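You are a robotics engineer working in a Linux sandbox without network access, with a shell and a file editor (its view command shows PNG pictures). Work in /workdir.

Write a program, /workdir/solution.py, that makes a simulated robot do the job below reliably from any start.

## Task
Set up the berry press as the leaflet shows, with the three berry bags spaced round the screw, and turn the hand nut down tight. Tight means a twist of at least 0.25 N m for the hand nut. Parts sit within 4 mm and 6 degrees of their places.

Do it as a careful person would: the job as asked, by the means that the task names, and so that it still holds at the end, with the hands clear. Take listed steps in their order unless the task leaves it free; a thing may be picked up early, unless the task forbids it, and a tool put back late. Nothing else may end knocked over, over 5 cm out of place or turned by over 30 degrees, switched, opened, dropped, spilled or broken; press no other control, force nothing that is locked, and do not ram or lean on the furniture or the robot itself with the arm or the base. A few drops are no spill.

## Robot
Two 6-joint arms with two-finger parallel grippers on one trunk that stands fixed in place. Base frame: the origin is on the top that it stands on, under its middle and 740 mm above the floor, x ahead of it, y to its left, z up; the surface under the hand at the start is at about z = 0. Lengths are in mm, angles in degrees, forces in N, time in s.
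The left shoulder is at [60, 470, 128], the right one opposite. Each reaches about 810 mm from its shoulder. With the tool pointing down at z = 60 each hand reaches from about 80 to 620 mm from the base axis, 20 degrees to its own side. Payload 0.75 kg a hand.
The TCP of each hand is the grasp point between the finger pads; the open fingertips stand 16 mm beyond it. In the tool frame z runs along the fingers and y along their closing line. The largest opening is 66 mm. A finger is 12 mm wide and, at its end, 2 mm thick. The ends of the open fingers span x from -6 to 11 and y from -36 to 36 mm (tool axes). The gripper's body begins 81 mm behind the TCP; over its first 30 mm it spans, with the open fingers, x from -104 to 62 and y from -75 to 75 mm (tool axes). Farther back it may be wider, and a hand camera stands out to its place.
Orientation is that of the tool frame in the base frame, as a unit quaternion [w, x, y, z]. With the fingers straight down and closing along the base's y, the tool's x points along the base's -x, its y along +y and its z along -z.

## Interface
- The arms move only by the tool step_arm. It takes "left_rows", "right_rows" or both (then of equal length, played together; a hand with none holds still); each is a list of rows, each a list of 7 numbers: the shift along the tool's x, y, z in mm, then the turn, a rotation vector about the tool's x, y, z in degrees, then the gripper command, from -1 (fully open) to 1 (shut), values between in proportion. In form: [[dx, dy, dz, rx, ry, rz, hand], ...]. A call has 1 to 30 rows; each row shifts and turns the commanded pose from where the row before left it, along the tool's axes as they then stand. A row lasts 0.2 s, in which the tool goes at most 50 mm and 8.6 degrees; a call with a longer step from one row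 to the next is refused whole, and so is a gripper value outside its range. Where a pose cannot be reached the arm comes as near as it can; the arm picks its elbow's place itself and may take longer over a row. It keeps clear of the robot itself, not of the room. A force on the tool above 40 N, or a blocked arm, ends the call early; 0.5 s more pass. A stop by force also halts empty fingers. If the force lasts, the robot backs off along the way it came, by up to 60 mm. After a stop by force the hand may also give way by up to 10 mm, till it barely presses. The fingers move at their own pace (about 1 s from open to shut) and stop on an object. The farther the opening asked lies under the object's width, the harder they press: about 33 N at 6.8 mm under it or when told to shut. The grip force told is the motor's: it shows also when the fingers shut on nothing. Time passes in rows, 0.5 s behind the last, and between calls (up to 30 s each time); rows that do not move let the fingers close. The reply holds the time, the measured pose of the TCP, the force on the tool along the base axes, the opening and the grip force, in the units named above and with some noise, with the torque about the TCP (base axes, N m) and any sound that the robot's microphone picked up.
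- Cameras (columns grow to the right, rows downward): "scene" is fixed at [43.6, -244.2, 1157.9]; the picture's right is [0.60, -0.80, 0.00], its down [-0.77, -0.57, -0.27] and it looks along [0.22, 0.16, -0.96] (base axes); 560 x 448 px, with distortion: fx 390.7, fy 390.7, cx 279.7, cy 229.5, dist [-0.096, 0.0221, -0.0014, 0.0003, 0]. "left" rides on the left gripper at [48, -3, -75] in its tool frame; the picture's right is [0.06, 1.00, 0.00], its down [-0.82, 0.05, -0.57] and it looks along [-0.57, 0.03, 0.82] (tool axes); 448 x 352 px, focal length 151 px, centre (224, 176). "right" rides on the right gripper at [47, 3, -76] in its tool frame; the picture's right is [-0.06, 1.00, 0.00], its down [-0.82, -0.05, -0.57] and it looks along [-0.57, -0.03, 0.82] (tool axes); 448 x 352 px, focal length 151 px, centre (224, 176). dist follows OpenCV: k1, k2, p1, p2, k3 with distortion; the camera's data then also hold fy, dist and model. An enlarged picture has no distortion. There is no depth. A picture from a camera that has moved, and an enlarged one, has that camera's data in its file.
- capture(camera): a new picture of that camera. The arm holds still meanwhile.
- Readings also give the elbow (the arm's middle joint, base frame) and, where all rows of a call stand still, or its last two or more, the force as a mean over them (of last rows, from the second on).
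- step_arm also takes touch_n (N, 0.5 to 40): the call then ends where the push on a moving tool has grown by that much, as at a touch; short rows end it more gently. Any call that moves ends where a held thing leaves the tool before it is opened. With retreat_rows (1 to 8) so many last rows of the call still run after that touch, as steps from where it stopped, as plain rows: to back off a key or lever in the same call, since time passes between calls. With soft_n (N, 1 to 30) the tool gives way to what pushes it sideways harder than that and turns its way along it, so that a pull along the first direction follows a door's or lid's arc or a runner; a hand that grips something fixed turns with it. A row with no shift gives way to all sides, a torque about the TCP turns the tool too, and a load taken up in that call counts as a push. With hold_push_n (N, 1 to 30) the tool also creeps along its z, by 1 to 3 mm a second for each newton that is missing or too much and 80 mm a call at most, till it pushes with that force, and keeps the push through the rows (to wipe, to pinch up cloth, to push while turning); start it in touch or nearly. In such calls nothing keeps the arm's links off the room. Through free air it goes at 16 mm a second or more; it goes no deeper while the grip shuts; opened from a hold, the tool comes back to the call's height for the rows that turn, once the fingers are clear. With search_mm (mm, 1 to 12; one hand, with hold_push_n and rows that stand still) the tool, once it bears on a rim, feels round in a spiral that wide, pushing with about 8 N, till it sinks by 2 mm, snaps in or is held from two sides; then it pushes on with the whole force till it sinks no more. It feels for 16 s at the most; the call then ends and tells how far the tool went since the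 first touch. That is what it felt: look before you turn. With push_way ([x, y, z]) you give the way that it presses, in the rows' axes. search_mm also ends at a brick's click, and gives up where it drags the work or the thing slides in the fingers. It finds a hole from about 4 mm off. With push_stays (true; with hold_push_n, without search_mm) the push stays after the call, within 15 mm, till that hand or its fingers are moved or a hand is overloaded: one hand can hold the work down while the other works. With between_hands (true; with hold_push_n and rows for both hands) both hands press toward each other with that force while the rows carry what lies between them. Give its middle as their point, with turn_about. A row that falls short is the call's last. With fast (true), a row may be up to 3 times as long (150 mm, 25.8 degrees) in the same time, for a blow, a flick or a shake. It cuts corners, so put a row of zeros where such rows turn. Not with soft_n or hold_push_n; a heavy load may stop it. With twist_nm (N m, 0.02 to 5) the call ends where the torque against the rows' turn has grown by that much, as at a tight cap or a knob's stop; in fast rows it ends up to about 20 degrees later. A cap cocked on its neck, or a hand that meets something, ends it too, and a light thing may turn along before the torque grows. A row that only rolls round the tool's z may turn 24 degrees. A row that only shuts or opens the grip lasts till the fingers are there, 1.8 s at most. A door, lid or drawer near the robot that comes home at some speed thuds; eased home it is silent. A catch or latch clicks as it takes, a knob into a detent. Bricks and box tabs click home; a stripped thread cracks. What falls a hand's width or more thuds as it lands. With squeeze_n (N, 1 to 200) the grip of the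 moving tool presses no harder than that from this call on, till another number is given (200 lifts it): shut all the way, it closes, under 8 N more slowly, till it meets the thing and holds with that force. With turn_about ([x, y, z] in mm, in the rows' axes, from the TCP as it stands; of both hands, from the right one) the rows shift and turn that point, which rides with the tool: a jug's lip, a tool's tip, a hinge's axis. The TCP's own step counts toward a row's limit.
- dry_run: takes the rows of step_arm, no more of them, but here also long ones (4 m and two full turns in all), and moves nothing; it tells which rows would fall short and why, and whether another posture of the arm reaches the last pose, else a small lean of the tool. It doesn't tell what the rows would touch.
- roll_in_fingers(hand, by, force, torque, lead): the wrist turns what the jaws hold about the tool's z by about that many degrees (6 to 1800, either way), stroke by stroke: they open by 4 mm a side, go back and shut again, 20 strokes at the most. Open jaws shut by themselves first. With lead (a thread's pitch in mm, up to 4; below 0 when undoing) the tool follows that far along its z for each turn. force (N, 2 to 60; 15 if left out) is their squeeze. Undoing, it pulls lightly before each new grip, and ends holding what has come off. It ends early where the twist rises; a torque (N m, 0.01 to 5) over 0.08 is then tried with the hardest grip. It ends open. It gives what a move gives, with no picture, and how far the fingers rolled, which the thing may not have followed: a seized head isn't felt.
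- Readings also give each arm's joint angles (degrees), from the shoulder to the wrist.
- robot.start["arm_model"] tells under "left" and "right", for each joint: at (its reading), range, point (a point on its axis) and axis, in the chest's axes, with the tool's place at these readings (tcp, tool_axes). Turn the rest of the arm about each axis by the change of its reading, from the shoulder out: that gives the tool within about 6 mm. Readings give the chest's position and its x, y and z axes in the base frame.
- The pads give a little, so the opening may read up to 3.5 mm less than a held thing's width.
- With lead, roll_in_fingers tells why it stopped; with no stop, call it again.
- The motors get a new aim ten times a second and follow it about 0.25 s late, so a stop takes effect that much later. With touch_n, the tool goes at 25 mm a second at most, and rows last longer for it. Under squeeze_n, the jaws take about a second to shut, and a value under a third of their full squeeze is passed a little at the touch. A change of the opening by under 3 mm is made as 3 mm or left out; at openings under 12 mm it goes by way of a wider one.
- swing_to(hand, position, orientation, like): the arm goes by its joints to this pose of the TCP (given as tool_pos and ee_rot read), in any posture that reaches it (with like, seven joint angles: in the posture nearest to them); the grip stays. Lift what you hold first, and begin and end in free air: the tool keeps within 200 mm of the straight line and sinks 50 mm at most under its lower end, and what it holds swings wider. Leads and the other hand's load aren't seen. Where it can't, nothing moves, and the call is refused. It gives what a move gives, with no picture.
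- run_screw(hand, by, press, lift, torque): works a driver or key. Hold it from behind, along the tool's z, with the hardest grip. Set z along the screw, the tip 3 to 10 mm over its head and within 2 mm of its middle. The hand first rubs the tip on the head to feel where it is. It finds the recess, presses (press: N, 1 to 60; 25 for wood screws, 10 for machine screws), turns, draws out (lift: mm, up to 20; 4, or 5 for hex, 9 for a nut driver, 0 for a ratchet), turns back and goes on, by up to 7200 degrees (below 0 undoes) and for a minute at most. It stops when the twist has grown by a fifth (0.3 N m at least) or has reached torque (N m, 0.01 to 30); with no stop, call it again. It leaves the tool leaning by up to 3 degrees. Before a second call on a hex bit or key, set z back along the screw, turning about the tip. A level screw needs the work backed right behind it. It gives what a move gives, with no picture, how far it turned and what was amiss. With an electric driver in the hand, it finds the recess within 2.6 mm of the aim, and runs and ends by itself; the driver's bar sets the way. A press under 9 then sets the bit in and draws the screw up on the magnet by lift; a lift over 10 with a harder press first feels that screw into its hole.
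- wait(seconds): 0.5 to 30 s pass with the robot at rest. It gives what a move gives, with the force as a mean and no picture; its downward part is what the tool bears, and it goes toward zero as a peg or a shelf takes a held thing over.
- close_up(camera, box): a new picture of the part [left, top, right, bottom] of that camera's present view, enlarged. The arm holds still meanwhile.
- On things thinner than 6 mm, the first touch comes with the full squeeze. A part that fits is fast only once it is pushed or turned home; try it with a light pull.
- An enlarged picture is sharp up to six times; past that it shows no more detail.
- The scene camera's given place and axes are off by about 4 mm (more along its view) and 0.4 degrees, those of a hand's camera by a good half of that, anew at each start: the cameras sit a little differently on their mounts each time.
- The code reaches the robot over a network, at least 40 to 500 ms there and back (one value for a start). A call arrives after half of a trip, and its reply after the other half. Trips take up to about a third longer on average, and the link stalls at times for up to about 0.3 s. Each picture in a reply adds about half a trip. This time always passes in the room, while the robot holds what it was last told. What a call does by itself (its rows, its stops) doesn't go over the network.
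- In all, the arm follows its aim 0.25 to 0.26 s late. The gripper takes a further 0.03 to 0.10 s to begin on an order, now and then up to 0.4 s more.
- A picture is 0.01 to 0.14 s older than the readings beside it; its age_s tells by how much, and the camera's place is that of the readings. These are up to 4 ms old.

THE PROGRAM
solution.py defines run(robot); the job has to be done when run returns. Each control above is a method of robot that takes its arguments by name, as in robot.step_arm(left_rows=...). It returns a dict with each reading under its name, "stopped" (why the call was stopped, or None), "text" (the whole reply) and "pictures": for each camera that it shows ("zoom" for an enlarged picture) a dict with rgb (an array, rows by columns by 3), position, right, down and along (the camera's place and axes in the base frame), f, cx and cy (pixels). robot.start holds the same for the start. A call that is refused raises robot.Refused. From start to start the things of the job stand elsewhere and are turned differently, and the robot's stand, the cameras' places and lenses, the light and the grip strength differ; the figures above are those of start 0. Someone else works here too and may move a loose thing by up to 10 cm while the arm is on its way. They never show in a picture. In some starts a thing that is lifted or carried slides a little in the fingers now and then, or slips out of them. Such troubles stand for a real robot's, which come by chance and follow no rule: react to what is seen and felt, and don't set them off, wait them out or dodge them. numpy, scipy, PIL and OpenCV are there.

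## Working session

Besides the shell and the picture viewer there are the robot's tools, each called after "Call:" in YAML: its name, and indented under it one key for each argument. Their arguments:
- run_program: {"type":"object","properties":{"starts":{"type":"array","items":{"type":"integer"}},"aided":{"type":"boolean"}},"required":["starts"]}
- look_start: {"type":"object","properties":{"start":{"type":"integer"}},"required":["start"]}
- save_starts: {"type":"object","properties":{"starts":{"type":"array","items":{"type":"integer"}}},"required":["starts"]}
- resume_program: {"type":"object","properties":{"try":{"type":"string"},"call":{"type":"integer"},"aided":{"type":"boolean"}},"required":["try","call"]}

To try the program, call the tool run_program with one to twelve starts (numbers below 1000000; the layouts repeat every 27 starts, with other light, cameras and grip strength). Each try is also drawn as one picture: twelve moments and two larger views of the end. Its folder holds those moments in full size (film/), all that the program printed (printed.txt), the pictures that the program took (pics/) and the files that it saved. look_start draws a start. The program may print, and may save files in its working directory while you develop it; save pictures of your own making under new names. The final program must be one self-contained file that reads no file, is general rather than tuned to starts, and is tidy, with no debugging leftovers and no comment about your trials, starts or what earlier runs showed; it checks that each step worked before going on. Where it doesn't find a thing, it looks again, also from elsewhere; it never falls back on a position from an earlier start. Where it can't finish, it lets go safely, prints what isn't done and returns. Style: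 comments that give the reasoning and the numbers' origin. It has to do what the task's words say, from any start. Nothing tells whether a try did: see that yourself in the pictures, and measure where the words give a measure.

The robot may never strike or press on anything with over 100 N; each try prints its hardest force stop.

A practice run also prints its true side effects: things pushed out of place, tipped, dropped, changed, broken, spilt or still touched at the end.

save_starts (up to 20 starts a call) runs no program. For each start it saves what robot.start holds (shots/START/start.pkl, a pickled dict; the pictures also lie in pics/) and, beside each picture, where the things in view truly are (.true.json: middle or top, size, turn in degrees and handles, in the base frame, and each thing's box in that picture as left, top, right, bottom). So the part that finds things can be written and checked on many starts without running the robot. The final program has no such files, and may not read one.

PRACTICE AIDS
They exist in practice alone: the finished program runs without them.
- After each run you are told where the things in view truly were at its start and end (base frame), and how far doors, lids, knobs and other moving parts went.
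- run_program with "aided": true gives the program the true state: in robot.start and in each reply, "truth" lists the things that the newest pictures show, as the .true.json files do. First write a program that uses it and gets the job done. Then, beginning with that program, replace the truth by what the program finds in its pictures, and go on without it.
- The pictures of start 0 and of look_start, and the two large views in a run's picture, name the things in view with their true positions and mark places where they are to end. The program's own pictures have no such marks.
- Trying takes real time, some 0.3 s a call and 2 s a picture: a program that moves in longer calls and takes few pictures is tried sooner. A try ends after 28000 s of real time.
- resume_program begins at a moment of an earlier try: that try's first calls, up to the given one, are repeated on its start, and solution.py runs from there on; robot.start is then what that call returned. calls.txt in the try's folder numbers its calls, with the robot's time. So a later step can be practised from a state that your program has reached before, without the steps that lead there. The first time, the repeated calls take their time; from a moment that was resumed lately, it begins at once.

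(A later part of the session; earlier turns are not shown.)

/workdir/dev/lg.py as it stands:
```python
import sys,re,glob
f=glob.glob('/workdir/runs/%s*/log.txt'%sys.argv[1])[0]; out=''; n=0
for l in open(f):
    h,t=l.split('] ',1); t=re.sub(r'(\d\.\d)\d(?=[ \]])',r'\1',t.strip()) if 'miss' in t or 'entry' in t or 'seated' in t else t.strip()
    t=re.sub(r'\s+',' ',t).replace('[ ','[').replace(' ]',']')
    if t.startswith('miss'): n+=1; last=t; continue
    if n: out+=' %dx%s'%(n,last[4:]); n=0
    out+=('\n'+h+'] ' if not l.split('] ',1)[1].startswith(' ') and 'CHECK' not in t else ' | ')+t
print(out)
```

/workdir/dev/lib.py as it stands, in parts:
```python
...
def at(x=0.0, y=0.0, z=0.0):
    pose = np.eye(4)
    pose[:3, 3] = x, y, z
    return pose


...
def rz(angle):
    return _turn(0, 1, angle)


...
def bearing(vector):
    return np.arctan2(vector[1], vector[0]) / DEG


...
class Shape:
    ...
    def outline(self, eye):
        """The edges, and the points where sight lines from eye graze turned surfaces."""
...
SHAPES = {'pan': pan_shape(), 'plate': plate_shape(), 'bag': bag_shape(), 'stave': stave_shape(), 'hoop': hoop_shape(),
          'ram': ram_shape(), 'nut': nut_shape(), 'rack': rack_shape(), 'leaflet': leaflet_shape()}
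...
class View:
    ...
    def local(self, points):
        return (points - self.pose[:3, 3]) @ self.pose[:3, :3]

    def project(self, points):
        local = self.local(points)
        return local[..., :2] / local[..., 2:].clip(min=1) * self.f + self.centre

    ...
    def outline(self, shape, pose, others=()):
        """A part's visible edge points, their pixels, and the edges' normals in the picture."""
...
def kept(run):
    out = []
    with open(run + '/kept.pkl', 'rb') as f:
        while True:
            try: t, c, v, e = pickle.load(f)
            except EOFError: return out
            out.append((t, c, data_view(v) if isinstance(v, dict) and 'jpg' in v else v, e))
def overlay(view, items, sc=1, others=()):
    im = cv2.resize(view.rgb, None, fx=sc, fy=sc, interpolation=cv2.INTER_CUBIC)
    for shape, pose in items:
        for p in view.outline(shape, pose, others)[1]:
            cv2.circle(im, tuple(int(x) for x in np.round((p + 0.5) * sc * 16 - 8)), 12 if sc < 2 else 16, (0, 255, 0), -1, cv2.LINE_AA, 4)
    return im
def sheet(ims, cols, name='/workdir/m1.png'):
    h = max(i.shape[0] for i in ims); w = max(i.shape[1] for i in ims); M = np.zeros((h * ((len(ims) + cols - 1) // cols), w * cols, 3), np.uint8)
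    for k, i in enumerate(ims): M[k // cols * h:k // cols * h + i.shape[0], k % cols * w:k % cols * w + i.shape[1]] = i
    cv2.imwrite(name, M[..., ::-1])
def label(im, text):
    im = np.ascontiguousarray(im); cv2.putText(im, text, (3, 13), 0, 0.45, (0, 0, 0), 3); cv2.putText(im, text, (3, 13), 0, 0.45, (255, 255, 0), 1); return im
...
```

```bash
cd /workdir; python3 dev/lg.py 039_start1 | cut -c1-900 | tail -n +24
```

```text
[53 94 101] rms [0.15 0.22 0.26 0.08 0.1 0.04] [0.12 -0.03 -0.19 1.08 1.43 -3.24 -0.31 -0.12 -0.9 -0.1 -0.01 -0.04 2.72 -0.74 -0.83 -0.02 0.15 0.58 0.86 -0.06 -0.41 -2.4 5.56 -0.87 1.69 0.91 0.08 0.06 0.12 -2.72 0.73 -0.39 0.14
 -0.7   7.37 12.45  3.82] [351.62 3.25 0. -0. -0. -179.21]
[151 162 189] survey 19 of 19 []
[151 162 189] things leaflet [629. 181. 128.] rack [370. 272. 13.] plate [459. -377. 10.] ram [482. -198. 28.] hoop [192. -246. 8.] nut [126. -65. 12.] bag [465. 476. 25.] bag [259. 255. 26.] bag [74. 214. 26.] stave [468. 273. 57.] stave [169. 190. 56.] stave [375. 443. 56.] stave [238. 473. 56.] stave [137. 258. 55.] stave [70. 161. 56.] stave [487. 363. 56.] stave [141. 85. 56.] stave [250. 182. 56.] stave [167. 143. 55.] | CHECKPOINT 00 151
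[151 162 189] MOVE plate [459. -377. 10.] right ([0.0, 0.0, 14.0], 0, 35) 0 12.9 False | found 0.17 [-7.25 5.81 0.59 -0.01 -0.01 -0.01] T[-56 11 0]
[154 178 199] MISHAP the plate is not seen where it should be
[256 255 281] survey 19 of 19 []
[256 255 281] things leaflet [626. 179. 129.] rack [370. 271. 12.] plate [384. -347. 10.] ram [482. -198. 28.] hoop [192. -246. 8.] nut [125. -65. 12.] bag [258. 255. 26.] bag [465. 476. 25.] bag [73. 215. 25.] stave [170. 190. 55.] stave [237. 473. 56.] stave [250. 182. 55.] stave [487. 363. 56.] stave [70. 161. 55.] stave [376. 443. 55.] stave [141. 84. 54.] stave [136. 258. 55.] stave [167. 143. 55.] stave [469. 273. 56.]
[256 255 282] MOVE plate [384. -347. 10.] right ([0.0, 0.0, 14.0], 0, 35) 0 12.4 False | found 0.95 [0.13 0.2 -0.25 -0.01 -0.06 -0.01] T[-5 -3 0] 1x [1.0 -0.1 2.2] | gap 23.6 24.8 [1.28 -0.24 1.01] | in hand 0.92 [-1.01 -1.01 1.05 -0.14 -0.26 0.1] T[-1 -1 0] | pan 0.86 32 [-0.54 -0.32 0.19] 2x [-0.5 0.0 7.8] | entry [0.6 1.1 -8.8] | seated [0.4 1.0 0.8] | found 0.91 [-0.64 0.07 0.49 0.05 -0.15 0.02] T[-2 -1 -1] | CHECKPOINT 01 273
[273 295 317] MOVE bag [465. 476. 25.] left ([0, 0, 31], 0, 0) [160. 0. 0.] 2.2 True | found 0.94 [-2.42 1.71 2.79 0.03 0.16 -0.01] T[-1 -2 -3] 1x [1.2 0.4 0.3] | gap 40.8 5.2 [0.14 0.77 -2.44] | in hand 0.92 [2.98 -0.42 -1.45 0.16 0.59 -0.] T[-2 -1 -2] 1x [-0.2 0.1 -1.4] | seated [0.1 -0.5 1.4] | found 0.92 [0.9 0.03 1.05 0.08 0.1 -0.01] T[-2 -1 -1] | CHECKPOINT 01 287
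[287 323 339] MOVE bag [258. 255. 26.] left ([0, 0, 31], 0, 20) 2 2.3 False | found 0.93 [-0.88 0.49 1.41 -0.05 0.01 -0.] T[-1 -2 -3] 1x [1.7 0.1 2.1] | gap 40.8 4.8 [1.45 0.62 0.69] | in hand 0.91 [1.23 0.57 2.55 -0.47 0.39 0.17] T[-2 -2 -1] | in hand 0.90 [-0.18 0.1 0.43 0.32 0.11 -0.12] T[-2 -2 0] | pan 0.89 130 [-0.03 0.52 0.56] 1x [0.0 -0.3 -0.9] | seated [0.0 -0.8 -0.0] | found 0.95 [0.9 -0.33 0.91 -0.08 0.09 0.02] T[-3 -3 -1] | CHECKPOINT 02 303
[303 344 356] MOVE bag [160. -1. 26.] right ([0, 0, 31], 0, 20) 1 2.2 False | found 0.95 [0.12 0.63 -0.99 -0.07 0.18 -0.38] T[-2 -1 0] 1x [-0.3 0.0 0.7] | gap 41.2 4.6 [-0.67 0.01 -0.97] | in hand 0.92 [-2.02 -0.91 -2.09 0.13 -0.1 -0.05] T[-2 -3 -1] | in hand 0.91 [-0.09 -0.08 0.79 -0.58 0.24 0.21] T[-3 -2 0] | pan 0.84 123 [-0.33 -0.14 0.] 2x [-0.2 1.1 0.2] | seated [0.3 1.9 0.7] | found 0.95 [-1.37 0.36 2.31 0.02 -0.06 0.1] T[-2 -2 -2] | CHECKPOINT 03 321
[321 372 380] MOVE bag [73. 215. 25.] left ([0, 0, 31], 0, 20) 0 3.6 False | found 0.93 [-0.08 0.4 -0.36 -0.22 0.16 -0.04] T[-1 1 0] 1x [1.3 -1.2 1.7] | gap 41.6 5.6 [1.55 -0.82 1.3] | in hand 0.95 [1.01 0.36 0.58 -0.16 0.66 0.06] T[-2 -2 -1] | in hand 0.95 [-0.01 0.19 0.28 0.49 0.32 -0.18] T[-2 -2 -1] | pan 0.83 138 [-0.48 0.59 0.32] 1x [-0.8 -0.1 -1.9] | seated [0.4 -0.3 -0.5] | found 0.94 [0.6 -0.56 0.63 -0.24 0.36 -0.22] T[-2 -2 -1] | CHECKPOINT 04 338
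[338 400 405] MOVE stave [487. 363. 56.] left ([0, 0, 79], 90, 30) 5 3.3 False | found 0.93 [-0.39 -0.21 -0.74 0.02 -0.09 -0.1] T[2 -3 -1] 1x [-0.2 -1.9 1.2] | gap 13.0 24.8 [0.17 -0.54 1.08] | in hand 0.89 [0.76 0.04 1.34 -0.26 0.31 -0.1] T[-2 -3 -2] | in hand 0.89 [0.01 -0.05 0.02 0.12 0.02 -0.06] T[-2 -3 -1] | pan 0.72 71 [0.02 0.63 0.09] 5x [0.2 -0.2 10.1] | entry [0.8 0.2 -1.8] | in hand 0.88 [0.02 0.05 -0.07 -0.1 0.05 -0.01] T[-3 -4 -1] 2x [0.5 0.0 10.3] | entry [-0.4 1.0 -8.2] | seated [1.1 -1.0 0.0] | found 0.93 [0.12 -1. 1.32 -0.08 -0.02 -0.15] T[-2 -4 -2] | CHECKPOINT 05 366
[366 444 447] MOVE stave [250. 182. 55.] left ([0, 0, 79], 90, 0) 0 3.3 False | found 0.92 [-0.08 -1.29 0.74 0.08 -0.2 -0.01] T[0 -1 -2] 1x [0.4 -1.0 1.4] | gap 13.0 25.3 [0.39 -1.07 0.74] | in hand 0.86 [0.89 -0.02 1.33 -0.5 0.23 0.06] T[-3 -2 -2] | in hand 0.90 [0.15 0.03 -0.21 -0.09 -0.04 -0.09] T[-2 -2 -2] | pan 0.82 60 [0.19 0.22 -0.02] 1x [0.2 0.1 5.1] | entry [0.5 0.5 -7.5] | seated [0.7 0.2 0.9] | found 0.92 [-0.27 0.34 2.43 0.17 -0.08 -0.04] T[-2 -2 -3] | CHECKPOINT 06 384
[384 467 470] MOVE stave [141. 84. 54.] right ([0, 0, 79], 90, 10) 3 3.3 False | found 0.94 [-0.38 -0.23 1.9 0.09 -0.02 -0.18] T[0 -1 -2] 1x [-0.8 0.8 0.7] | gap 13.0 25.4 [-0.85 0.16 -0.79] | in hand 0.91 [-1.77 -0.97 -0.67 -0.13 -0.15 0.32] T[-2 -3 -2] | in hand 0.93 [0.02 0.01 -0.05 -0.01 0.01 -0.09] T[-2 -3 -2] | pan 0.73 50 [-0.24 0.21 -0.67] 3x [-0.2 -0.4 8.3] | entry [-0.5 -0.2 -7.2] | seated [-0.1 -0.2 1.4] | found 0.94 [0.14 -0.25 1.84 0.01 -0.01 0.27] T[-2 -3 -2] | CHECKPOINT 07 405
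[405 502 504] MOVE stave [167. 143. 55.] right ([0, 0, 79], 90, 20) 4 3.8 False | found 0.89 [-0.28 -1.1 0.18 0.06 -0.05 0.03] T[0 0 -2] 1x [-0.0 -0. -0.8] | gap 12.8 25.2 [-0.38 -0.12 -2.47] | in hand 0.92 [-2.83 -0.97 -1.59 -0.06 -0.18 0.25] T[-2 -2 -1] | in hand 0.87 [-0. -0.01 0.06 0.03 0.08 0.] T[-2 -2 -1] | pan 0.70 39 [-0.1 0.1 -0.73] 1x [-0.0 0.1 7.8] | entry [-0.3 0.3 -8.7] | seated [0.3 0.9 1.5] | found 0.94 [0.08 -0.52 1.43 -0.03 0.08 0.13] T[-2 -2 -2] | CHECKPOINT 08 423
[423 530 533] MOVE stave [469. 273. 56.] left ([0, 0, 79], 90, 30) 2 4.4 False | found 0.93 [-0.22 -0.49 -0.08 0.11 -0.06 0.29] T[0 -3 -2] 1x [-0.1 -0.4 0.6] | gap 13.0 24.7 [0.03 -0.71 -0.52] | in hand 0.93 [1.11 0.01 -0.43 -0.35 0.25 0.03] T[-3 -2 -2] | in hand 0.90 [0.1 0.01 -0.1 0.01 -0.03 -0.05] T[-2 -2 -2] | pan 0.74 52 [-0.14 0.5 -0.29] 2x [0.1 0.3 7.4] | entry [-0.7 1.2 -9.1] | seated [-0.2 -0.0 0.6] | found 0.92 [0.63 -0.83 1.59 -0.01 -0.07 -0.02] T[-2 -2 -2] | CHECKPOINT 09 443
[443 564 565] MOVE stave [170. 190. 55.] left ([0, 0, 79], 90, 0) 7 3.4 False | found 0.93 [-0.04 -1.05 0.89 0.02 -0.27 0.33] T[-1 0 -2] 1x [0.2 -1.0 0.8] | gap 13.0 24.2 [0.15 -1.09 0.35] | in hand 0.93 [0.66 -0.03 0.7 -0.63 0.12 0.04] T[-2 -2 -2] | in hand 0.94 [0.07 -0.01 -0.05 0.03 0.04 -0.] T[-1 -3 -2] | pan 0.72 52 [0.06 0.47 -0.61] 1x [-0.2 0.3 10.1] | entry [-1.3 0.8 -9.2] | seated [-0.0 0.3 1.4] | found 0.88 [0.17 -0.09 2.75 0.19 -0.11 -0.04] T[-1 -3 -3] | CHECKPOINT 10 461
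[461 587 591] MOVE stave [70. 161. 55.] left ([0, 0, 79], 90, 10) 6 3.1 False | found 0.93 [-0.17 -0.34 0.52 -0.01 -0. -0.12] T[-1 1 -2] 1x [-0.4 -1.3 1.4] | gap 13.0 25.3 [-0.13 -1.17 0.51] | in hand 0.91 [1.49 0.03 0.25 0.73 0.03 -0.44] T[-2 -4 -2] | in hand 0.86 [0.52 -0.07 0.05 0.27 1.72 0.11] T[-1 -5 -2] tilt 0/2 | pan 0.67 34 [-0.13 0.74 0.03] 5x [0.1 -0.1 13.1] | entry [0.4 -0.6 -0.4] | in hand 0.84 [-0.41 0.03 -0.15 -0.36 -1.46 0.1] T[-2 -3 -1] 1x [0.4 0.3 10.5] | entry [-1.7 2.3 -9.7] | seated [-0.7 0.2 0.4] | found 0.93 [0.38 0.21 1.61 0.05 -0.14 -0.09] T[-1 -3 -3] | CHECKPOINT 11 488
[488 632 640] MOVE stave [136. 258. 55.] left ([0, 0, 79], 90, 10) 1 1.9 False | found 0.90 [0.02 -0.75 0.49 -0.05 -0. 0.07] T[-1 -1 -2] 1x [0.1 -0.7 1.8] | gap 13.0 25.5 [0.24 -0.69 1.33] | in hand 0.92 [1.56 0.03 0.99 0.54 0.08 -0.24] T[-2 -2 -1] | in hand 0.90 [-0.06 -0.07 0.15 0.08 0.04 -0.06] T[-2 -2 -2] | pan 0.65 44 [0.24 0.04 -0.09] 1x [0.4 0.3 9.3] | entry [-0.2 1.2 -10.0] | seated [0.0 0.1 0.3] | found 0.93 [-0.38 -0.34 1.39 0.06 -0.18 -0.2] T[-2 -2 -2] | CHECKPOINT 12 506
[506 657 667] MOVE stave [237. 473. 56.] left ([0, 0, 79], 90, 0) 9 0.7 False | found 0.91 [0.39 -0.63 0.25 0.14 -0.2 -0.74] T[2 -1 -2] 1x [1.8 0.0 2.2] | gap 13.0 24.9 [1.34 1.05 1.6] | in hand 0.93 [0.39 0.01 2.16 0.42 0.55 -0.29] T[-2 -2 -2] | in hand 0.91 [0.18 0.01 -0.43 -0.11 -0.12 -0.02] T[-1 -2 -2] | pan 0.73 39 [-0.13 0.37 0.05] 2x [0.1 -0.5 10.5] | entry [-0.8 0.1 -8.5] | seated [0.5 -0.5 1.1] | found 0.91 [0.49 -0.28 1.63 0.12 -0.04 0.02] T[-2 -2 -3] | CHECKPOINT 13 525
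[525 687 698] MOVE stave [376. 443. 55.] left ([0, 0, 79], 90, 0) 8 0.8 False | found 0.93 [-0.4 0.09 0.99 -0.03 -0.43 -2.06] T[1 -2 -2] 1x [1.4 0.5 1.6] | gap 13.0 24.7 [0.78 0.39 0.78] | in hand 0.93 [1.14 -0.06 1.04 -0.43 0. -0.08] T[-1 -2 -2] | in hand 0.90 [0.03 0.07 -0.06 -0.18 0.02 -0.03] T[-2 -3 -2] | pan 0.68 33 [-0.25 0.44 -0.5] 1x [-0.0 0.1 8.9] | entry [-1.1 1.0 -8.9] | seated [0.0 -0.2 1.5] | found 0.90 [0.56 -0.11 2.53 0.09 -0.09 -0.05] T[-1 -2 -3] | CHECKPOINT 14 543
[543 713 727] MOVE hoop [192. -246. 8.] right ([23.0, -70.0, 12.0], -162, 0) 0 10.7 False | found 0.69 [-0.04 -1.04 0.79 0.12 0.09 0.63] T[-4 -1 -1] 2x [0. -0.1 0.3] | gap 2.8 25.0 [0.02 -0.48 -0.12] | in hand 0.72 [2.32 -0.56 -0.29 -0.5 0.05 0.33] T[-2 -2 0] | in hand 0.68 [0.03 -0.14 -0.43 -0.73 -1.22 -0.01] T[-2 -2 1] | pan 0.59 74 [0.1 -0.28 0.] 2x [-0.0 0.1 9.7] | entry [-0.0 0.9 -9.5] | seated [-0.0 0.7 1.3] | found 0.80 [1.33 -0.2 0.44 0.03 0.07 -0.11] T[-3 -2 0] | CHECKPOINT 15 564
[564 744 761] MOVE ram [482. -198. 28.] right ([0, 0, 46], 0, 20) 0 2.0 False | found 0.92 [-0.13 1.11 -0.82 -0.05 -0.04 -0.02] 1x [-0.0 0.5 0.4] | gap 37.2 25.2 [-0.37 0.17 -1.49] | in hand 0.92 [-1.69 -0.94 -1.3 -0.19 -0.92 0.07] | pan 0.00 0 [-0. 0. 0.] 6x [0.2 0.3 4.8] | entry [0.5 1.2 -13.5] | seated [-0.1 0.8 0.5] | found 0.91 [-1.18 0.2 0.26 -0.03 -0.01 -0.] | CHECKPOINT 16 585
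[585 779 799] MOVE nut [125. -65. 12.] left ([0, 0, 17], 0, 28) 0 4.4 False | found 0.88 [-0.71 0.15 0.31 0.05 -0.04 0.9] 1x [-0.3 -0.3 -1.1] | gap 57.6 25.0 [-0.3 -0.48 -2.2] | in hand 0.91 [0.37 0.03 -2.13 -0.12 0.09 -0.14] | pan 0.00 0 [-0. 0. 0.] 3x [-0.1 0.5 6.1] | entry [-0.6 0.3 -3.4] | seated [-0.6 0.3 -0.7] | found 0.86 [-0.64 0.28 -0.11 0.17 -0.05 -0.54] | CHECKPOINT 17 605 | found 0.92 [-0.3 0.3 -0.56 0.12 0.08 -0.2] 2x [0.6 -0.1 -1.3] | gap 57.6 24.8 [0.55 0.2 -2.23] | found 0.92 [-0.77 0.39 0.24 0.1 -0.1 0.03] | gap 57.4 24.4 [-1. 0.44 -0.96] | found 0.92 [-0.56 0.31 -0.11 0.11 -0.04 -0.52] | gap 57.6 24.4 [-0.61 0.24 -0.55] | found 0.93 [-0.52 0.4 0.08 -0.01 -0.2 -0.59] | gap 57.6 24.9 [-0.77 0.32 -0.52] | found 0.89 [-0.13 0.35 0.18 -0.23 -0.16 -0.91] | gap 57.4 24.9 [-0.81 0.25 -1.29] | found 0.92 [-0.41 0.51 -0.23 0.02 -0.18 -0.51] | gap 57.4 24.4 [-0.66 0.43 -1.07] | fo
[736 1134 1489] END True 1
```

View /workdir/runs/039_start1/film.png

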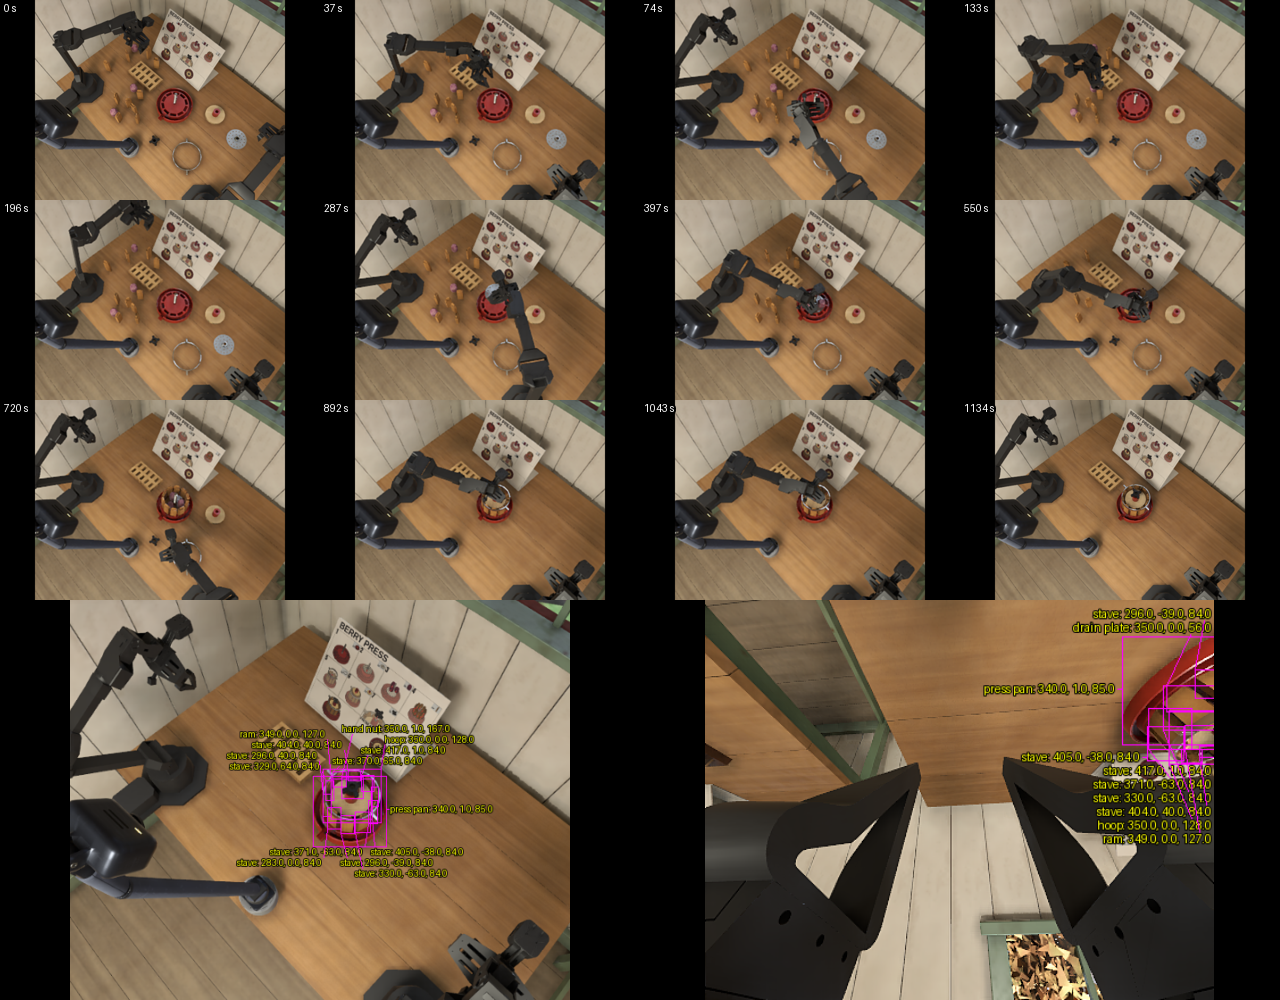

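```bash
cd /workdir; for s in 1 4 7; do echo == $s; python3 dev/lg.py 039_start$s | grep -E "MOVE (hoop|ram)"; tail -22 runs/039_start$s/log.txt | cut -c1-200; done
```

```text
== 1
[543 713 727] MOVE hoop [192. -246. 8.] right ([23.0, -70.0, 12.0], -162, 0) 0 10.7 False | found 0.69 [-0.04 -1.04 0.79 0.12 0.09 0.63] T[-4 -1 -1] 2x [0. -0.1 0.3] | gap 2.8 25.0 [0.02 -0.48 -0.12] | in hand 0.72 [2.32 -0.56 -0.29 -0.5 0.05 0.33] T[-2 -2 0] | in hand 0.68 [0.03 -0.14 -0.43 -0.73 -1.22 -0.01] T[-2 -2 1] | pan 0.59 74 [0.1 -0.28 0.] 2x [-0.0 0.1 9.7] | entry [-0.0 0.9 -9.5] | seated [-0.0 0.7 1.3] | found 0.80 [1.33 -0.2 0.44 0.03 0.07 -0.11] T[-3 -2 0] | CHECKPOINT 15 564
[564 744 761] MOVE ram [482. -198. 28.] right ([0, 0, 46], 0, 20) 0 2.0 False | found 0.92 [-0.13 1.11 -0.82 -0.05 -0.04 -0.02] 1x [-0.0 0.5 0.4] | gap 37.2 25.2 [-0.37 0.17 -1.49] | in hand 0.92 [-1.69 -0.94 -1.3 -0.19 -0.92 0.07] | pan 0.00 0 [-0. 0. 0.] 6x [0.2 0.3 4.8] | entry [0.5 1.2 -13.5] | seated [-0.1 0.8 0.5] | found 0.91 [-1.18 0.2 0.26 -0.03 -0.01 -0.] | CHECKPOINT 16 585
[685 1016 1253]   found 0.89 [-0.13  0.31 -0.1  -0.21 -0.12 -1.48] 
[686 1018 1257]   gap 57.6 24.9 [-1.35  0.36 -0.32]
[690 1029 1279]   found 0.89 [-0.35  0.25  0.03 -0.17 -0.08 -1.24] 
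[691 1030 1282]   gap 57.4 24.5 [-1.12  0.27 -1.23]
[695 1041 1306]   found 0.88 [-0.38  0.27  0.15 -0.16 -0.13 -1.63] 
[696 1043 1309]   gap 57.6 25.4 [-1.91  0.04 -1.  ]
[700 1054 1331]   found 0.91 [-0.42  0.18  0.11 -0.17 -0.05 -1.42] 
[701 1056 1335]   gap 57.6 24.3 [-1.15  0.27 -0.32]
[705 1067 1358]   found 0.90 [-0.22  0.5  -0.27 -0.17 -0.14 -1.29] 
[706 1068 1362]   gap 57.6 25.0 [-1.11  0.33 -0.65]
[710 1079 1384]   found 0.88 [-0.34  0.01 -0.02 -0.21 -0.12 -1.02] 
[711 1080 1388]   gap 57.4 24.4 [-0.65  0.06 -0.84]
[715 1091 1410]   found 0.89 [-0.33  0.22  0.3  -0.17 -0.05 -0.96] 
[716 1093 1414]   gap 57.6 24.9 [-0.88  0.18 -0.74]
[720 1104 1439]   found 0.90 [-0.18  0.25 -0.07 -0.22 -0.14 -0.79] 
[721 1106 1443]   gap 57.6 25.1 [-0.96  0.06 -0.59]
[725 1117 1466]   found 0.88 [-0.16  0.18 -0.11 -0.22 -0.08 -0.59] 
[726 1119 1470]   gap 57.6 25.2 [-0.82  0.07 -0.45]
[727 1121 1475]   stop the left arm was stopped: stopped in row 6 (left hand): the torque grew by the amount asked; the commanded pose is now the measured one
[728 1122 1478]     wrench 0.31 57.6
[729 1124 1481]     wrench 0.60 57.6
[736 1134 1489] END True 1
== 4
[423 742 727] MOVE hoop [155. -233. 8.] right ([23.0, -70.0, 12.0], -162, 0) 0 10.2 False | found 0.72 [0.65 -0.33 0.47 -0.06 0.04 -0.42] T[3 -1 -1] 1x [-0.2 0.2 1.4] | gap 2.6 24.2 [-0.18 0.17 0.83] | in hand 0.83 [0.39 0.31 0.33 -1.17 -0.18 0.06] T[4 -1 0] | in hand 0.83 [-0.14 0.15 0.13 0.04 0.15 -0.02] T[4 -1 -1] | pan 0.65 78 [-0.14 -0.23 0.12] 1x [-0.2 0.3 6.7] | entry [-0.2 0.8 -10.3] | seated [0.2 1.0 1.1] | found 0.75 [-2.34 -1.13 0.4 0.04 0. 0.8] T[3 -1 -1] | CHECKPOINT 15 442
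[442 777 762] MOVE ram [427. -189. 28.] right ([0, 0, 46], 0, 10) 0 1.5 False | found 0.95 [-0.96 0.62 -0.69 0.03 -0.11 -0.01] 1x [0.1 -0.6 0.0] | gap 36.6 23.7 [0.16 -0.7 -1.52] | in hand 0.90 [0.1 0.14 -1.61 -0.04 -0.37 0.01] | pan 0.00 0 [0. 0. 0.] 2x [0.1 -0.0 1.9] | entry [-0.0 -0.8 -14.0] | seated [0.2 -0.4 0.2] | found 0.90 [0.75 0.21 0.61 -0. -0.09 -0.] | CHECKPOINT 16 459
[565 1074 1325]   gap 57.8 23.4 [ 1.03 -1.18  0.5 ]
[569 1086 1350]   found 0.85 [-0.29  0.43  0.06 -0.09  0.18 -1.83] 
[570 1089 1354]   gap 57.8 23.7 [ 0.95 -0.66  0.64]
[574 1100 1380]   found 0.86 [-0.31  0.36  0.03 -0.1   0.16 -1.31] 
[575 1103 1384]   gap 57.8 24.2 [ 1.14 -0.57  0.29]
[579 1114 1409]   found 0.91 [-0.21  0.26 -0.   -0.05  0.19 -1.23] 
[580 1116 1413]   gap 57.8 23.7 [ 1.04 -0.94  0.49]
[584 1128 1439]   found 0.89 [-0.19  0.17  0.06 -0.02  0.12 -1.02] 
[585 1130 1443]   gap 57.8 23.7 [ 1.13 -0.41  0.61]
[589 1142 1468]   found 0.85 [-0.24  0.21 -0.04 -0.02  0.17 -1.49] 
[590 1144 1472]   gap 57.8 23.9 [ 1.12 -0.57  0.65]
[594 1155 1496]   found 0.87 [-0.27  0.34 -0.14 -0.04  0.13 -1.27] 
[595 1158 1500]   gap 57.5 23.6 [1.01 0.06 0.68]
[599 1169 1523]   found 0.83 [ 0.02  0.02 -0.02 -0.17  0.07 -1.12] 
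[600 1171 1527]   gap 57.5 24.3 [ 0.91 -0.34  0.49]
[601 1173 1531]   stop the right arm was stopped: stopped in row 3 (right hand): the torque grew by the amount asked; the commanded pose is now the measured one
[602 1174 1535]     wrench 0.23 57.5
[603 1176 1540]     wrench 0.29 57.5
[604 1178 1545]     wrench 0.38 57.5
[605 1179 1550]     wrench 0.38 57.5
[606 1181 1555]     wrench 0.46 57.5
[613 1193 1564] END True 0
== 7
[457 792 804] MOVE hoop [106. -291. 7.] right ([23.0, 70.0, 12.0], 162, 0) 0 10.5 False | found 0.75 [0.01 0.37 0.48 0.08 0.08 4.22] T[0 -1 0] 1x [0.1 0.9 2.3] | gap 3.4 26.6 [0.2 0.58 1.42] | in hand 0.71 [-0.93 0.72 0.59 1.24 0.1 0.13] T[1 -2 -1] | in hand 0.84 [0.06 0.23 0.69 -0.2 -0.31 -0.02] T[2 -2 0] | pan 0.68 83 [-0.14 -0.01 0.39] 1x [-0.1 -0.2 12.1] | entry [0.2 0.9 -10.3] | seated [0.8 0.6 -0.5] | found 0.79 [-2.03 1.15 -0.25 0.03 0.02 2.74] T[2 -2 0] | CHECKPOINT 15 476
[476 828 845] MOVE ram [512. -189. 28.] right ([0, 0, 46], 0, 0) 0 0.4 False | found 0.92 [-0.03 0.87 -0.36 0.01 0. -0.] 1x [0.1 0.4 -1.8] | gap 36.9 26.6 [0.16 0.31 -2.31] | in hand 0.92 [1.06 0.91 -2.37 0.07 -0.16 0.] | pan 0.00 0 [0. 0. 0.] 3x [-0.5 -0.3 5.6] | entry [0.2 -0.5 -14.0] | seated [-0.5 -0.4 0.8] | found 0.94 [0.95 0.58 0.52 -0.05 -0.05 -0.02] | CHECKPOINT 16 494
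[594 1088 1297]   gap 57.4 25.5 [0.07 0.25 2.24]
[598 1097 1317]   found 0.84 [-0.23  0.3  -0.09  0.    0.17 -1.69] 
[599 1099 1321]   gap 57.4 25.9 [-0.11  0.78  3.02]
[603 1109 1339]   found 0.82 [-0.14  0.22  0.12  0.01  0.1  -1.71] 
[604 1111 1343]   gap 57.4 25.5 [-0.64  1.56  2.18]
[608 1121 1362]   found 0.79 [-0.1   0.25 -0.12  0.01  0.13 -1.99] 
[609 1123 1367]   gap 57.8 26.2 [0.1  0.25 3.31]
[613 1133 1386]   found 0.85 [-0.34  0.15  0.05  0.03 -0.02 -1.97] 
[614 1135 1390]   gap 57.8 25.7 [-0.4   1.05  2.45]
[618 1144 1408]   found 0.85 [-0.08 -0.04  0.14  0.04  0.08 -2.42] 
[619 1146 1412]   gap 57.8 25.9 [-0.34  0.94  2.89]
[623 1156 1433]   found 0.85 [-0.24  0.08 -0.19  0.    0.06 -1.99] 
[624 1158 1437]   gap 57.8 26.2 [0.09 0.03 2.68]
[628 1168 1457]   found 0.83 [-0.25  0.1  -0.02 -0.02 -0.12 -2.37] 
[629 1170 1461]   gap 57.8 26.2 [-0.08  0.67  3.08]
[633 1180 1480]   found 0.82 [-0.25  0.1  -0.25  0.01 -0.   -1.94] 
[634 1182 1484]   gap 57.8 26.1 [ 0.23 -0.04  2.52]
[635 1184 1490]   stop the right arm was stopped: stopped in row 4 (right hand): the torque grew by the amount asked; the commanded pose is now the measured one
[636 1185 1493]     wrench 0.14 57.4
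[637 1187 1498]     wrench 0.37 57.4
[638 1188 1502]     wrench 0.51 57.4
[645 1200 1511] END True 0
```

```bash
cd /workdir; python3 dev/lg.py 039_start3 | tail -n +24 | cut -c1-1000 | grep -v "MOVE stave.*CHECKPOINT" | sed 's/things leaflet.*/things/'
```

```text
[54 97 102] rms [0.18 0.19 0.27 0.05 0.07 0.03] [-1.17 0.05 0.05 3.58 -1.1 3.32 -0.22 1.92 -0.04 -0.05 -0.18 -0.08 -3.22 -2.32 -0.21 0.07 0.06 0.34 -0.3 -0.01 -1.34 1.42 -0.67 1.01 -1.78 -0.4 0.09 0.16 0.09 3.22 2.32 -0.66 0.04
  0.4  13.73 -5.46 -3.6 ] [334.43 83.79 0. 0. 0. 178.06] | found hoop 0.11 0.64 [223.04 -288.52 7.] lean 0
[153 180 197] survey 19 of 19 [[223.0, -289.0, 7.0]]
[160 202 238] survey 18 of 19 [[223.0, -289.0, 7.0]]
[258 296 346] survey 18 of 19 [[222.0, -288.0, 8.0]]
[258 296 378] survey 18 of 19 [[222.0, -288.0, 8.0]]
[258 296 412] survey 18 of 19 [[222.0, -288.0, 8.0]]
[258 296 412] things
[258 296 412] MOVE plate [437. -203. 11.] right ([0.0, 0.0, 14.0], 0, 35) 0 11.8 False | found 0.94 [-1.09 -0.03 -0.19 0.07 -0.13 0.04] T[0 1 -1] 1x [1.1 -0.6 1.2] | gap 23.8 28.4 [1.23 -0.32 -0.14] | in hand 0.88 [-2.04 -0.79 0.71 -0. -0.21 0.] T[1 1 0] | pan 0.87 56 [-0.31 -0.32 -0.3] 3x [-0.3 -0.4 6.0] | entry [0.7 0.2 -8.7] | seated [0.6 0.8 0.9] | found 0.90 [-0.3 -0.06 0.99 -0. -0.19 0.02] T[1 1 -1] | CHECKPOINT 01 277
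[277 359 459] MOVE bag [164. 207. 25.] right ([0, 0, 31], 0, 45) 1 5.2 False
[277 359 460] MISHAP no free way for the arm | found hoop 0.10 0.64 [223.27 -288.24 6.9] lean 0
[379 446 545] survey 18 of 18 [[223.0, -288.0, 7.0]]
[385 466 579] survey 17 of 18 [[222.0, -288.0, 8.0], [239.0, -290.0, 8.0]]
[483 560 677] survey 18 of 18 []
[483 560 678] things
[483 560 679] MOVE bag [164. 207. 25.] right ([0, 0, 31], 0, 45) 1 5.2 False | found 0.95 [-0.44 0.53 0.03 -0.07 0. 0.01] T[0 0 0] 1x [-1.0 0.0 -2.3] | gap 42.2 4.6 [-0.04 -0.45 -5.58] | in hand 0.91 [-4.41 -0.65 -1.02 -0.15 -0.6 0.16] T[0 1 1] | in hand 0.94 [-0.93 0.03 -0.64 -0.76 1.87 0.72] T[1 1 0] tilt 1/2 | pan 0.78 178 [-0.14 -0.85 -0.12] 2x [0.0 0.5 -0.7] | seated [-0.7 1.8 1.0] | found 0.95 [1.01 0.56 1.04 0.01 -0.01 -0.] T[1 0 -1] | CHECKPOINT 02 501
[501 610 717] MOVE bag [415. 536. 25.] left ([0, 0, 31], 0, 20) 2 2.3 False | found 0.95 [1.01 2.14 3.68 0.12 0.1 0.08] T[2 0 -4] 1x [0.4 0.6 1.9] | gap 41.6 3.8 [0.59 0.12 0.67] | in hand 0.95 [-0.42 -0.58 5.13 0.15 0.8 -0.06] T[0 0 -1] | in hand 0.94 [0.16 -0.11 0.34 -0.24 0.02 0.1] T[0 0 0] | pan 0.83 127 [-0.29 0.13 -0.09] 1x [-0.1 0.4 0.6] | seated [-0.0 -0.9 0.6] | found 0.95 [-0.05 -0.53 2.88 -0.47 -0.1 -0.11] T[0 0 -2] | CHECKPOINT 03 518
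[518 636 740] MOVE bag [224. 344. 25.] left ([0, 0, 31], 0, 20) 0 2.6 False | found 0.93 [2.24 -3.17 1.45 -0.24 0.19 -0.04] T[0 0 -2] 1x [1.3 -0.3 1.6] | gap 40.3 5.8 [0.71 -0.48 0.42] | in hand 0.95 [0.44 -0.33 1.8 0.04 0.14 -0.02] T[1 1 0] | in hand 0.95 [0.07 0.21 -0.37 0.53 0.26 -0.2] T[1 0 0] | pan 0.83 132 [-0.52 -0.39 0.25] 3x [-0.6 -0.2 0.0] | seated [0.0 -1.9 0.6] | found 0.95 [-0.07 -1.79 0.33 -0.05 0.25 -0.01] T[1 0 0] | CHECKPOINT 04 536
[576 727 831] MOVE stave [179. 568. 55.] left ([0, 0, 79], 90, 0) 0 3.4 False | found 0.93 [0.46 -0.21 0.29 -0. -0.12 -0.03] T[0 0 -2] 1x [1.3 0.8 2.4] | gap 12.9 29.2 [1.08 0.72 1.47]
[582 740 841] MISHAP the left arm was stopped: stopped in row 6 (left hand): the held thing left the tool; the commanded pose is now the measured one | found hoop 0.10 0.65 [222.93 -288.24 7.55] lean 0
[684 822 935] survey 13 of 13 [[223.0, -288.0, 8.0]]
[690 841 968] survey 12 of 13 [[223.0, -288.0, 7.0], [240.0, -290.0, 8.0]]
[788 936 1067] survey 13 of 13 []
[788 936 1068] things
[989 1277 1412] MOVE hoop [224. -290. 9.] right ([60.0, 44.0, 12.0], 126, 20) 0 15.7 False | found 0.63 [-0.43 0.06 -0.66 0.01 -0.05 0.27] T[0 0 0] 1x [1.3 0.7 1.0] | gap 3.3 29.0 [1.13 0.73 0.45] | in hand 0.63 [-0.87 -0.14 4.26 -0.86 1.55 0.35] T[0 -1 2] tilt 1/2 | in hand 0.67 [-0.12 -0.41 -1.69 0.64 -1.16 -0.12] T[1 0 1] tilt 2/1 | pan 0.56 57 [-0.32 0.03 0.2] 4x [0.4 0.1 8.1] | entry [0.0 -0.6 -11.7] | seated [-0.3 -0.2 -1.3] | found 0.60 [1.02 -0.44 0.16 0.03 -0.1 0.01] T[0 0 0] | CHECKPOINT 15 1011
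[1011 1318 1454] MOVE ram [538. -45. 29.] right ([0, 0, 46], 0, 30) 0 3.4 False | found 0.93 [-0.62 -0.68 -1.65 0.14 -0.02 0.03] 1x [0.0 -0.5 -2.4] | gap 37.0 28.1 [-0.58 -0.04 -3.77] | in hand 0.34 [0.85 0.03 -1.94 0.76 -5.54 -0.35]
[1019 1331 1467] MISHAP the ram has slipped in the fingers
[1124 1424 1559] survey 4 of 4 []
[1124 1424 1559] things
[1124 1424 1559] MOVE ram [132. -241. 29.] right ([0, 0, 46], 0, 30) 0 3.8 False | found 0.93 [-0.17 0.32 -0.7 -0.07 -0.1 0.02] 1x [1.4 0.8 1.9] | gap 36.6 29.2 [0.86 0.01 0.46] | in hand 0.92 [-2.14 -0.78 1.23 -0.35 -0.25 0.2] | pan 0.00 0 [0. 0. 0.] 3x [-0.1 -0. -1.9] | entry [1.0 0.5 -14.4] | seated [-0.0 -0.4 0.8] | found 0.92 [-1.49 -0.42 0.3 0.01 -0.12 -0.] | CHECKPOINT 16 1142
[1142 1465 1598] MOVE nut [137. -31. 13.] left ([0, 0, 17], 0, 0) 0 0.7 False | found 0.83 [-0.49 -0.73 0.26 -0.04 -0.06 -0.04] 1x [-0.1 -0.6 -0.2] | gap 57.4 28.5 [-0.21 -0.15 -1.79] | in hand 0.87 [-0.22 -0.17 -1.76 -0.04 -0.14 -0.26] | pan 0.00 0 [0. 0. 0.] 1x [0.2 -0.2 4.2] | entry [-0.1 -0.0 -2.7] | seated [-0.0 0.0 -0.1] | found 0.82 [-0.08 0.03 -0.02 0.07 0.04 0.52] | CHECKPOINT 17 1160 | found 0.82 [-0.27 0.03 0.06 -0.03 -0.03 0.34] 1x [0.8 0.1 -1.3] | gap 57.4 29.0 [0.46 0.26 -1.22] | found 0.86 [-0.55 -0.01 -0.16 -0.05 0.15 0.36] | gap 57.4 28.5 [-0.38 0.19 2.41] | found 0.89 [-0.25 -0.09 -0. -0.04 0.05 0.27] | gap 57.4 28.7 [1.43 0.17 1.44] | found 0.83 [-0.62 -0.15 0.04 -0.07 0.12 -0.88] | gap 57.4 28.8 [-0.65 0.2 2.2] | found 0.89 [-0.54 -0.13 0.16 -0.02 0.08 -0.3] | gap 57.4 29.3 [0.44 0.28 0.83] | found 0.89 [-0.57 -0.09 -0.04 -0.07 0.07 -0.79] | gap 57.4 29.4 [0.24 0.3 2.27] | found 0.89 [-0.5 -0.02 -0.13 -0.07 0.16 -1.18] | gap 57.4 28.8 [-0.5 0.32 0.78] | found 0.93 [
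[1291 1764 2125] END True 3
```

```bash
cd /workdir; ls runs/039_start4/film runs/039_start4 | head -60; ls runs/039_start4/pics | tail -5; du -sh runs; df -h . | tail -1
```

```text
runs/039_start4:
calls.txt
ck_00.pkl
ck_01.pkl
ck_02.pkl
ck_03.pkl
ck_04.pkl
ck_05.pkl
ck_06.pkl
ck_07.pkl
ck_08.pkl
ck_09.pkl
ck_10.pkl
ck_11.pkl
ck_12.pkl
ck_13.pkl
ck_14.pkl
ck_15.pkl
ck_16.pkl
ck_17.pkl
film
film.png
kept.pkl
log.txt
pics
printed.txt
solution.py

runs/039_start4/film:
00_0s.png
01_44s.png
02_87s.png
03_135s.png
04_193s.png
05_284s.png
06_444s.png
07_621s.png
08_812s.png
09_954s.png
10_1122s.png
11_1193s.png
649_zoom.png
654_zoom.json
654_zoom.png
669_scene.json
669_scene.png
2.1G	runs
/dev/vda        252G  3.6G   78G   5% /
```

View /workdir/runs/039_start4/film.png

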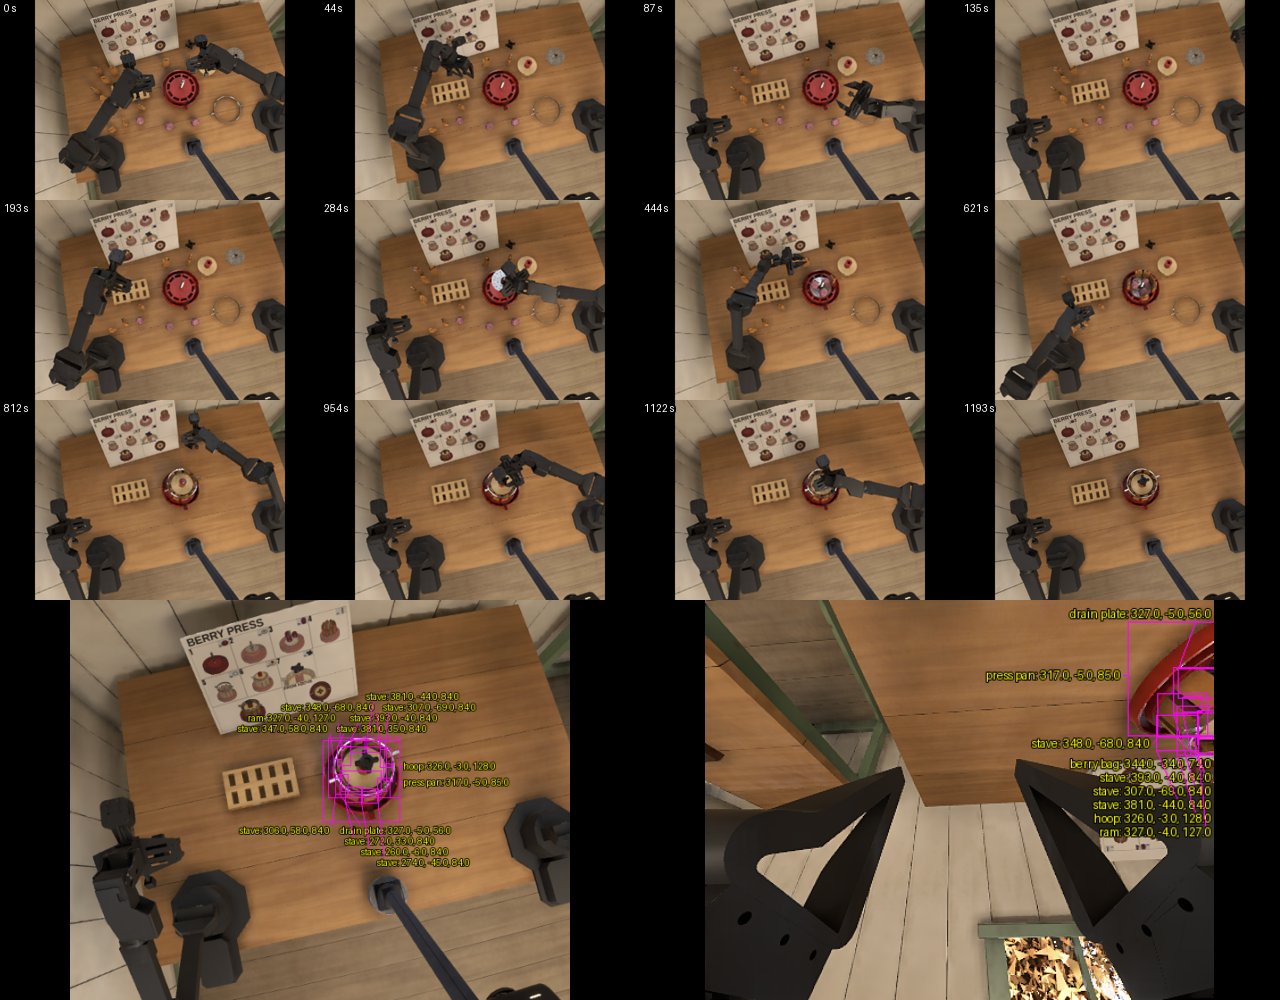

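```bash
cd /workdir/dev; cat > t_hoop.py <<'EOF'
from lib import *
ims=[]
for run in sys.argv[1:]:
    K=[k for k in kept('../runs/'+run) if k[0] in('find','hand') and k[3][0]=='hoop']
    for t,c,v,e in K[:4]:
        ims.append(label(cv2.resize(overlay(v,[(SHAPES[e[0]],e[1])],2),None,fx=0.4,fy=0.4,interpolation=cv2.INTER_AREA),'%s %d yaw %.1f'%(t,c,bearing(e[1][:,0]))))
sheet(ims,4)
EOF
python3 t_hoop.py 039_start4 039_start7 039_start3 039_start1
```

```text
(no output)
```

View /workdir/m1.png

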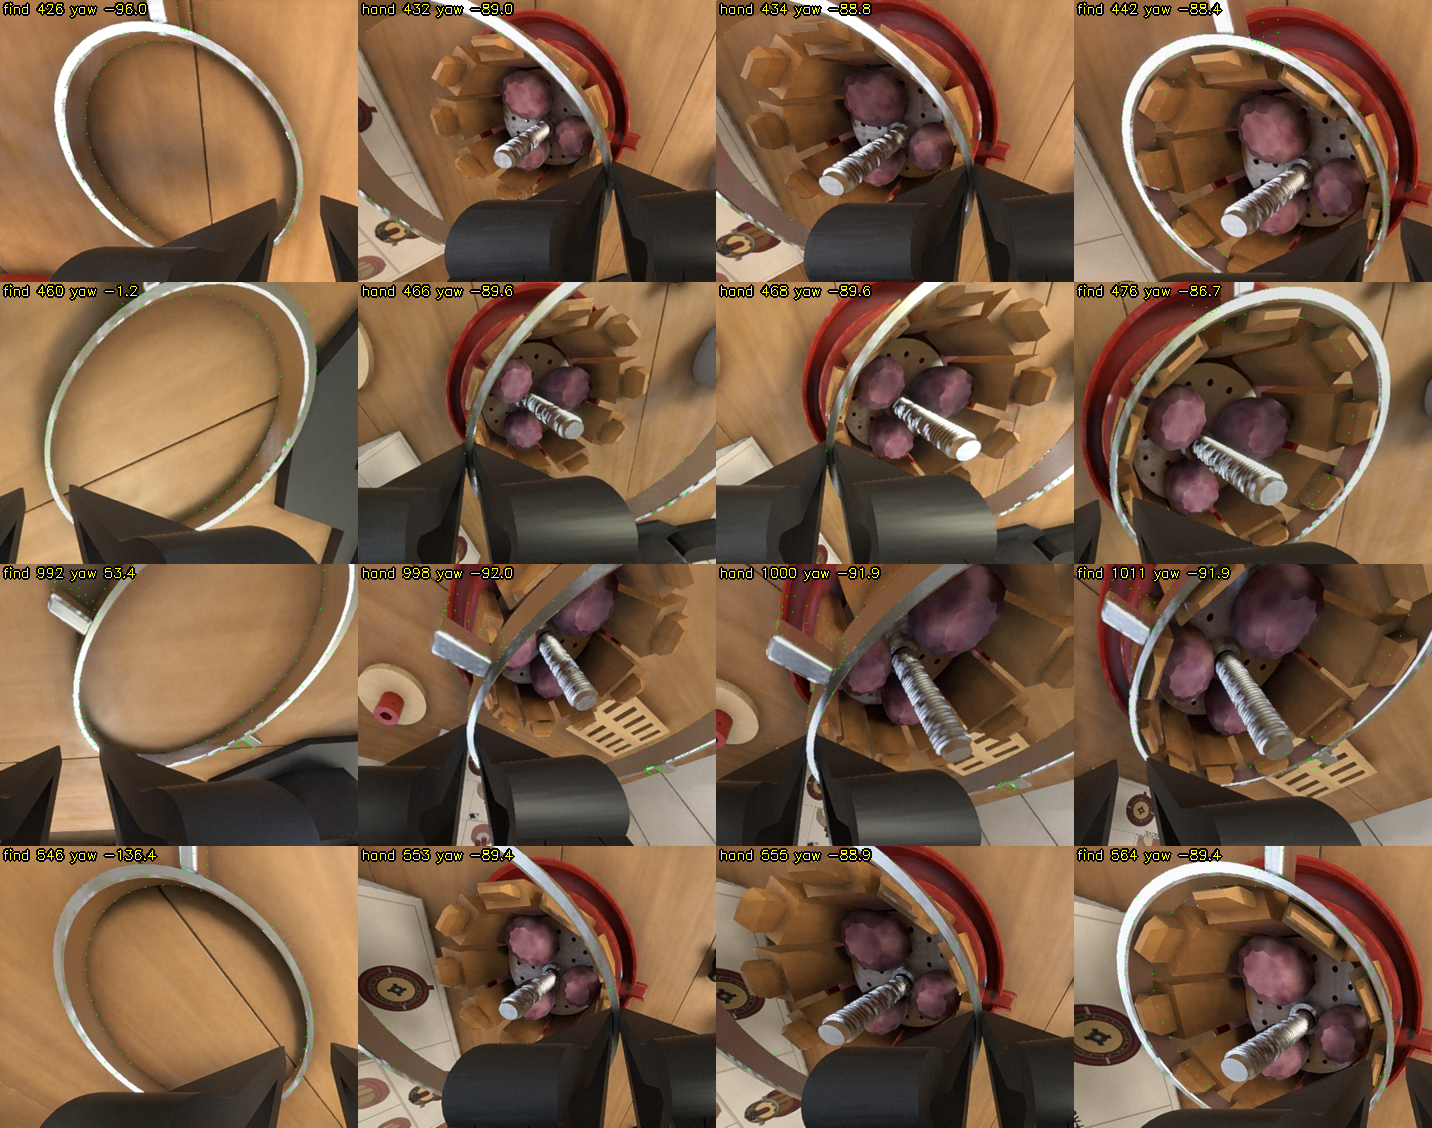

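```bash
cd /workdir/dev; cat > t_hoop2.py <<'EOF'
from lib import *
ims=[]
for run,true in (('039_start3',(224,-290,-123)),('039_start4',(157,-234,-87)),('039_start7',(106,-292,-6))):
    V=[k[2] for k in kept('../runs/'+run) if k[0]=='survey'][:80]
    pose=at(*true[:2])@rz(true[2]); mid=pose[:3,3]
    V=[v for v in V if len(v.outline(SHAPES['hoop'],pose)[0])>120]
    V.sort(key=lambda v:norm(v.pose[:3,3]-mid))
    for v in V[:5]:
        c=v.project(mid); r=125*v.f/v.local(mid)[2]; s=280/(2*r)
        M=np.array([[s,0,140-s*c[0]],[0,s,140-s*c[1]]])
        ims.append(cv2.warpAffine(v.rgb,M,(280,280),flags=cv2.INTER_CUBIC))
    print(len(V))
    while len(ims)%5: ims.append(ims[-1]*0)
sheet(ims,5)
EOF
python3 t_hoop2.py
```

```text
14
11
6
```

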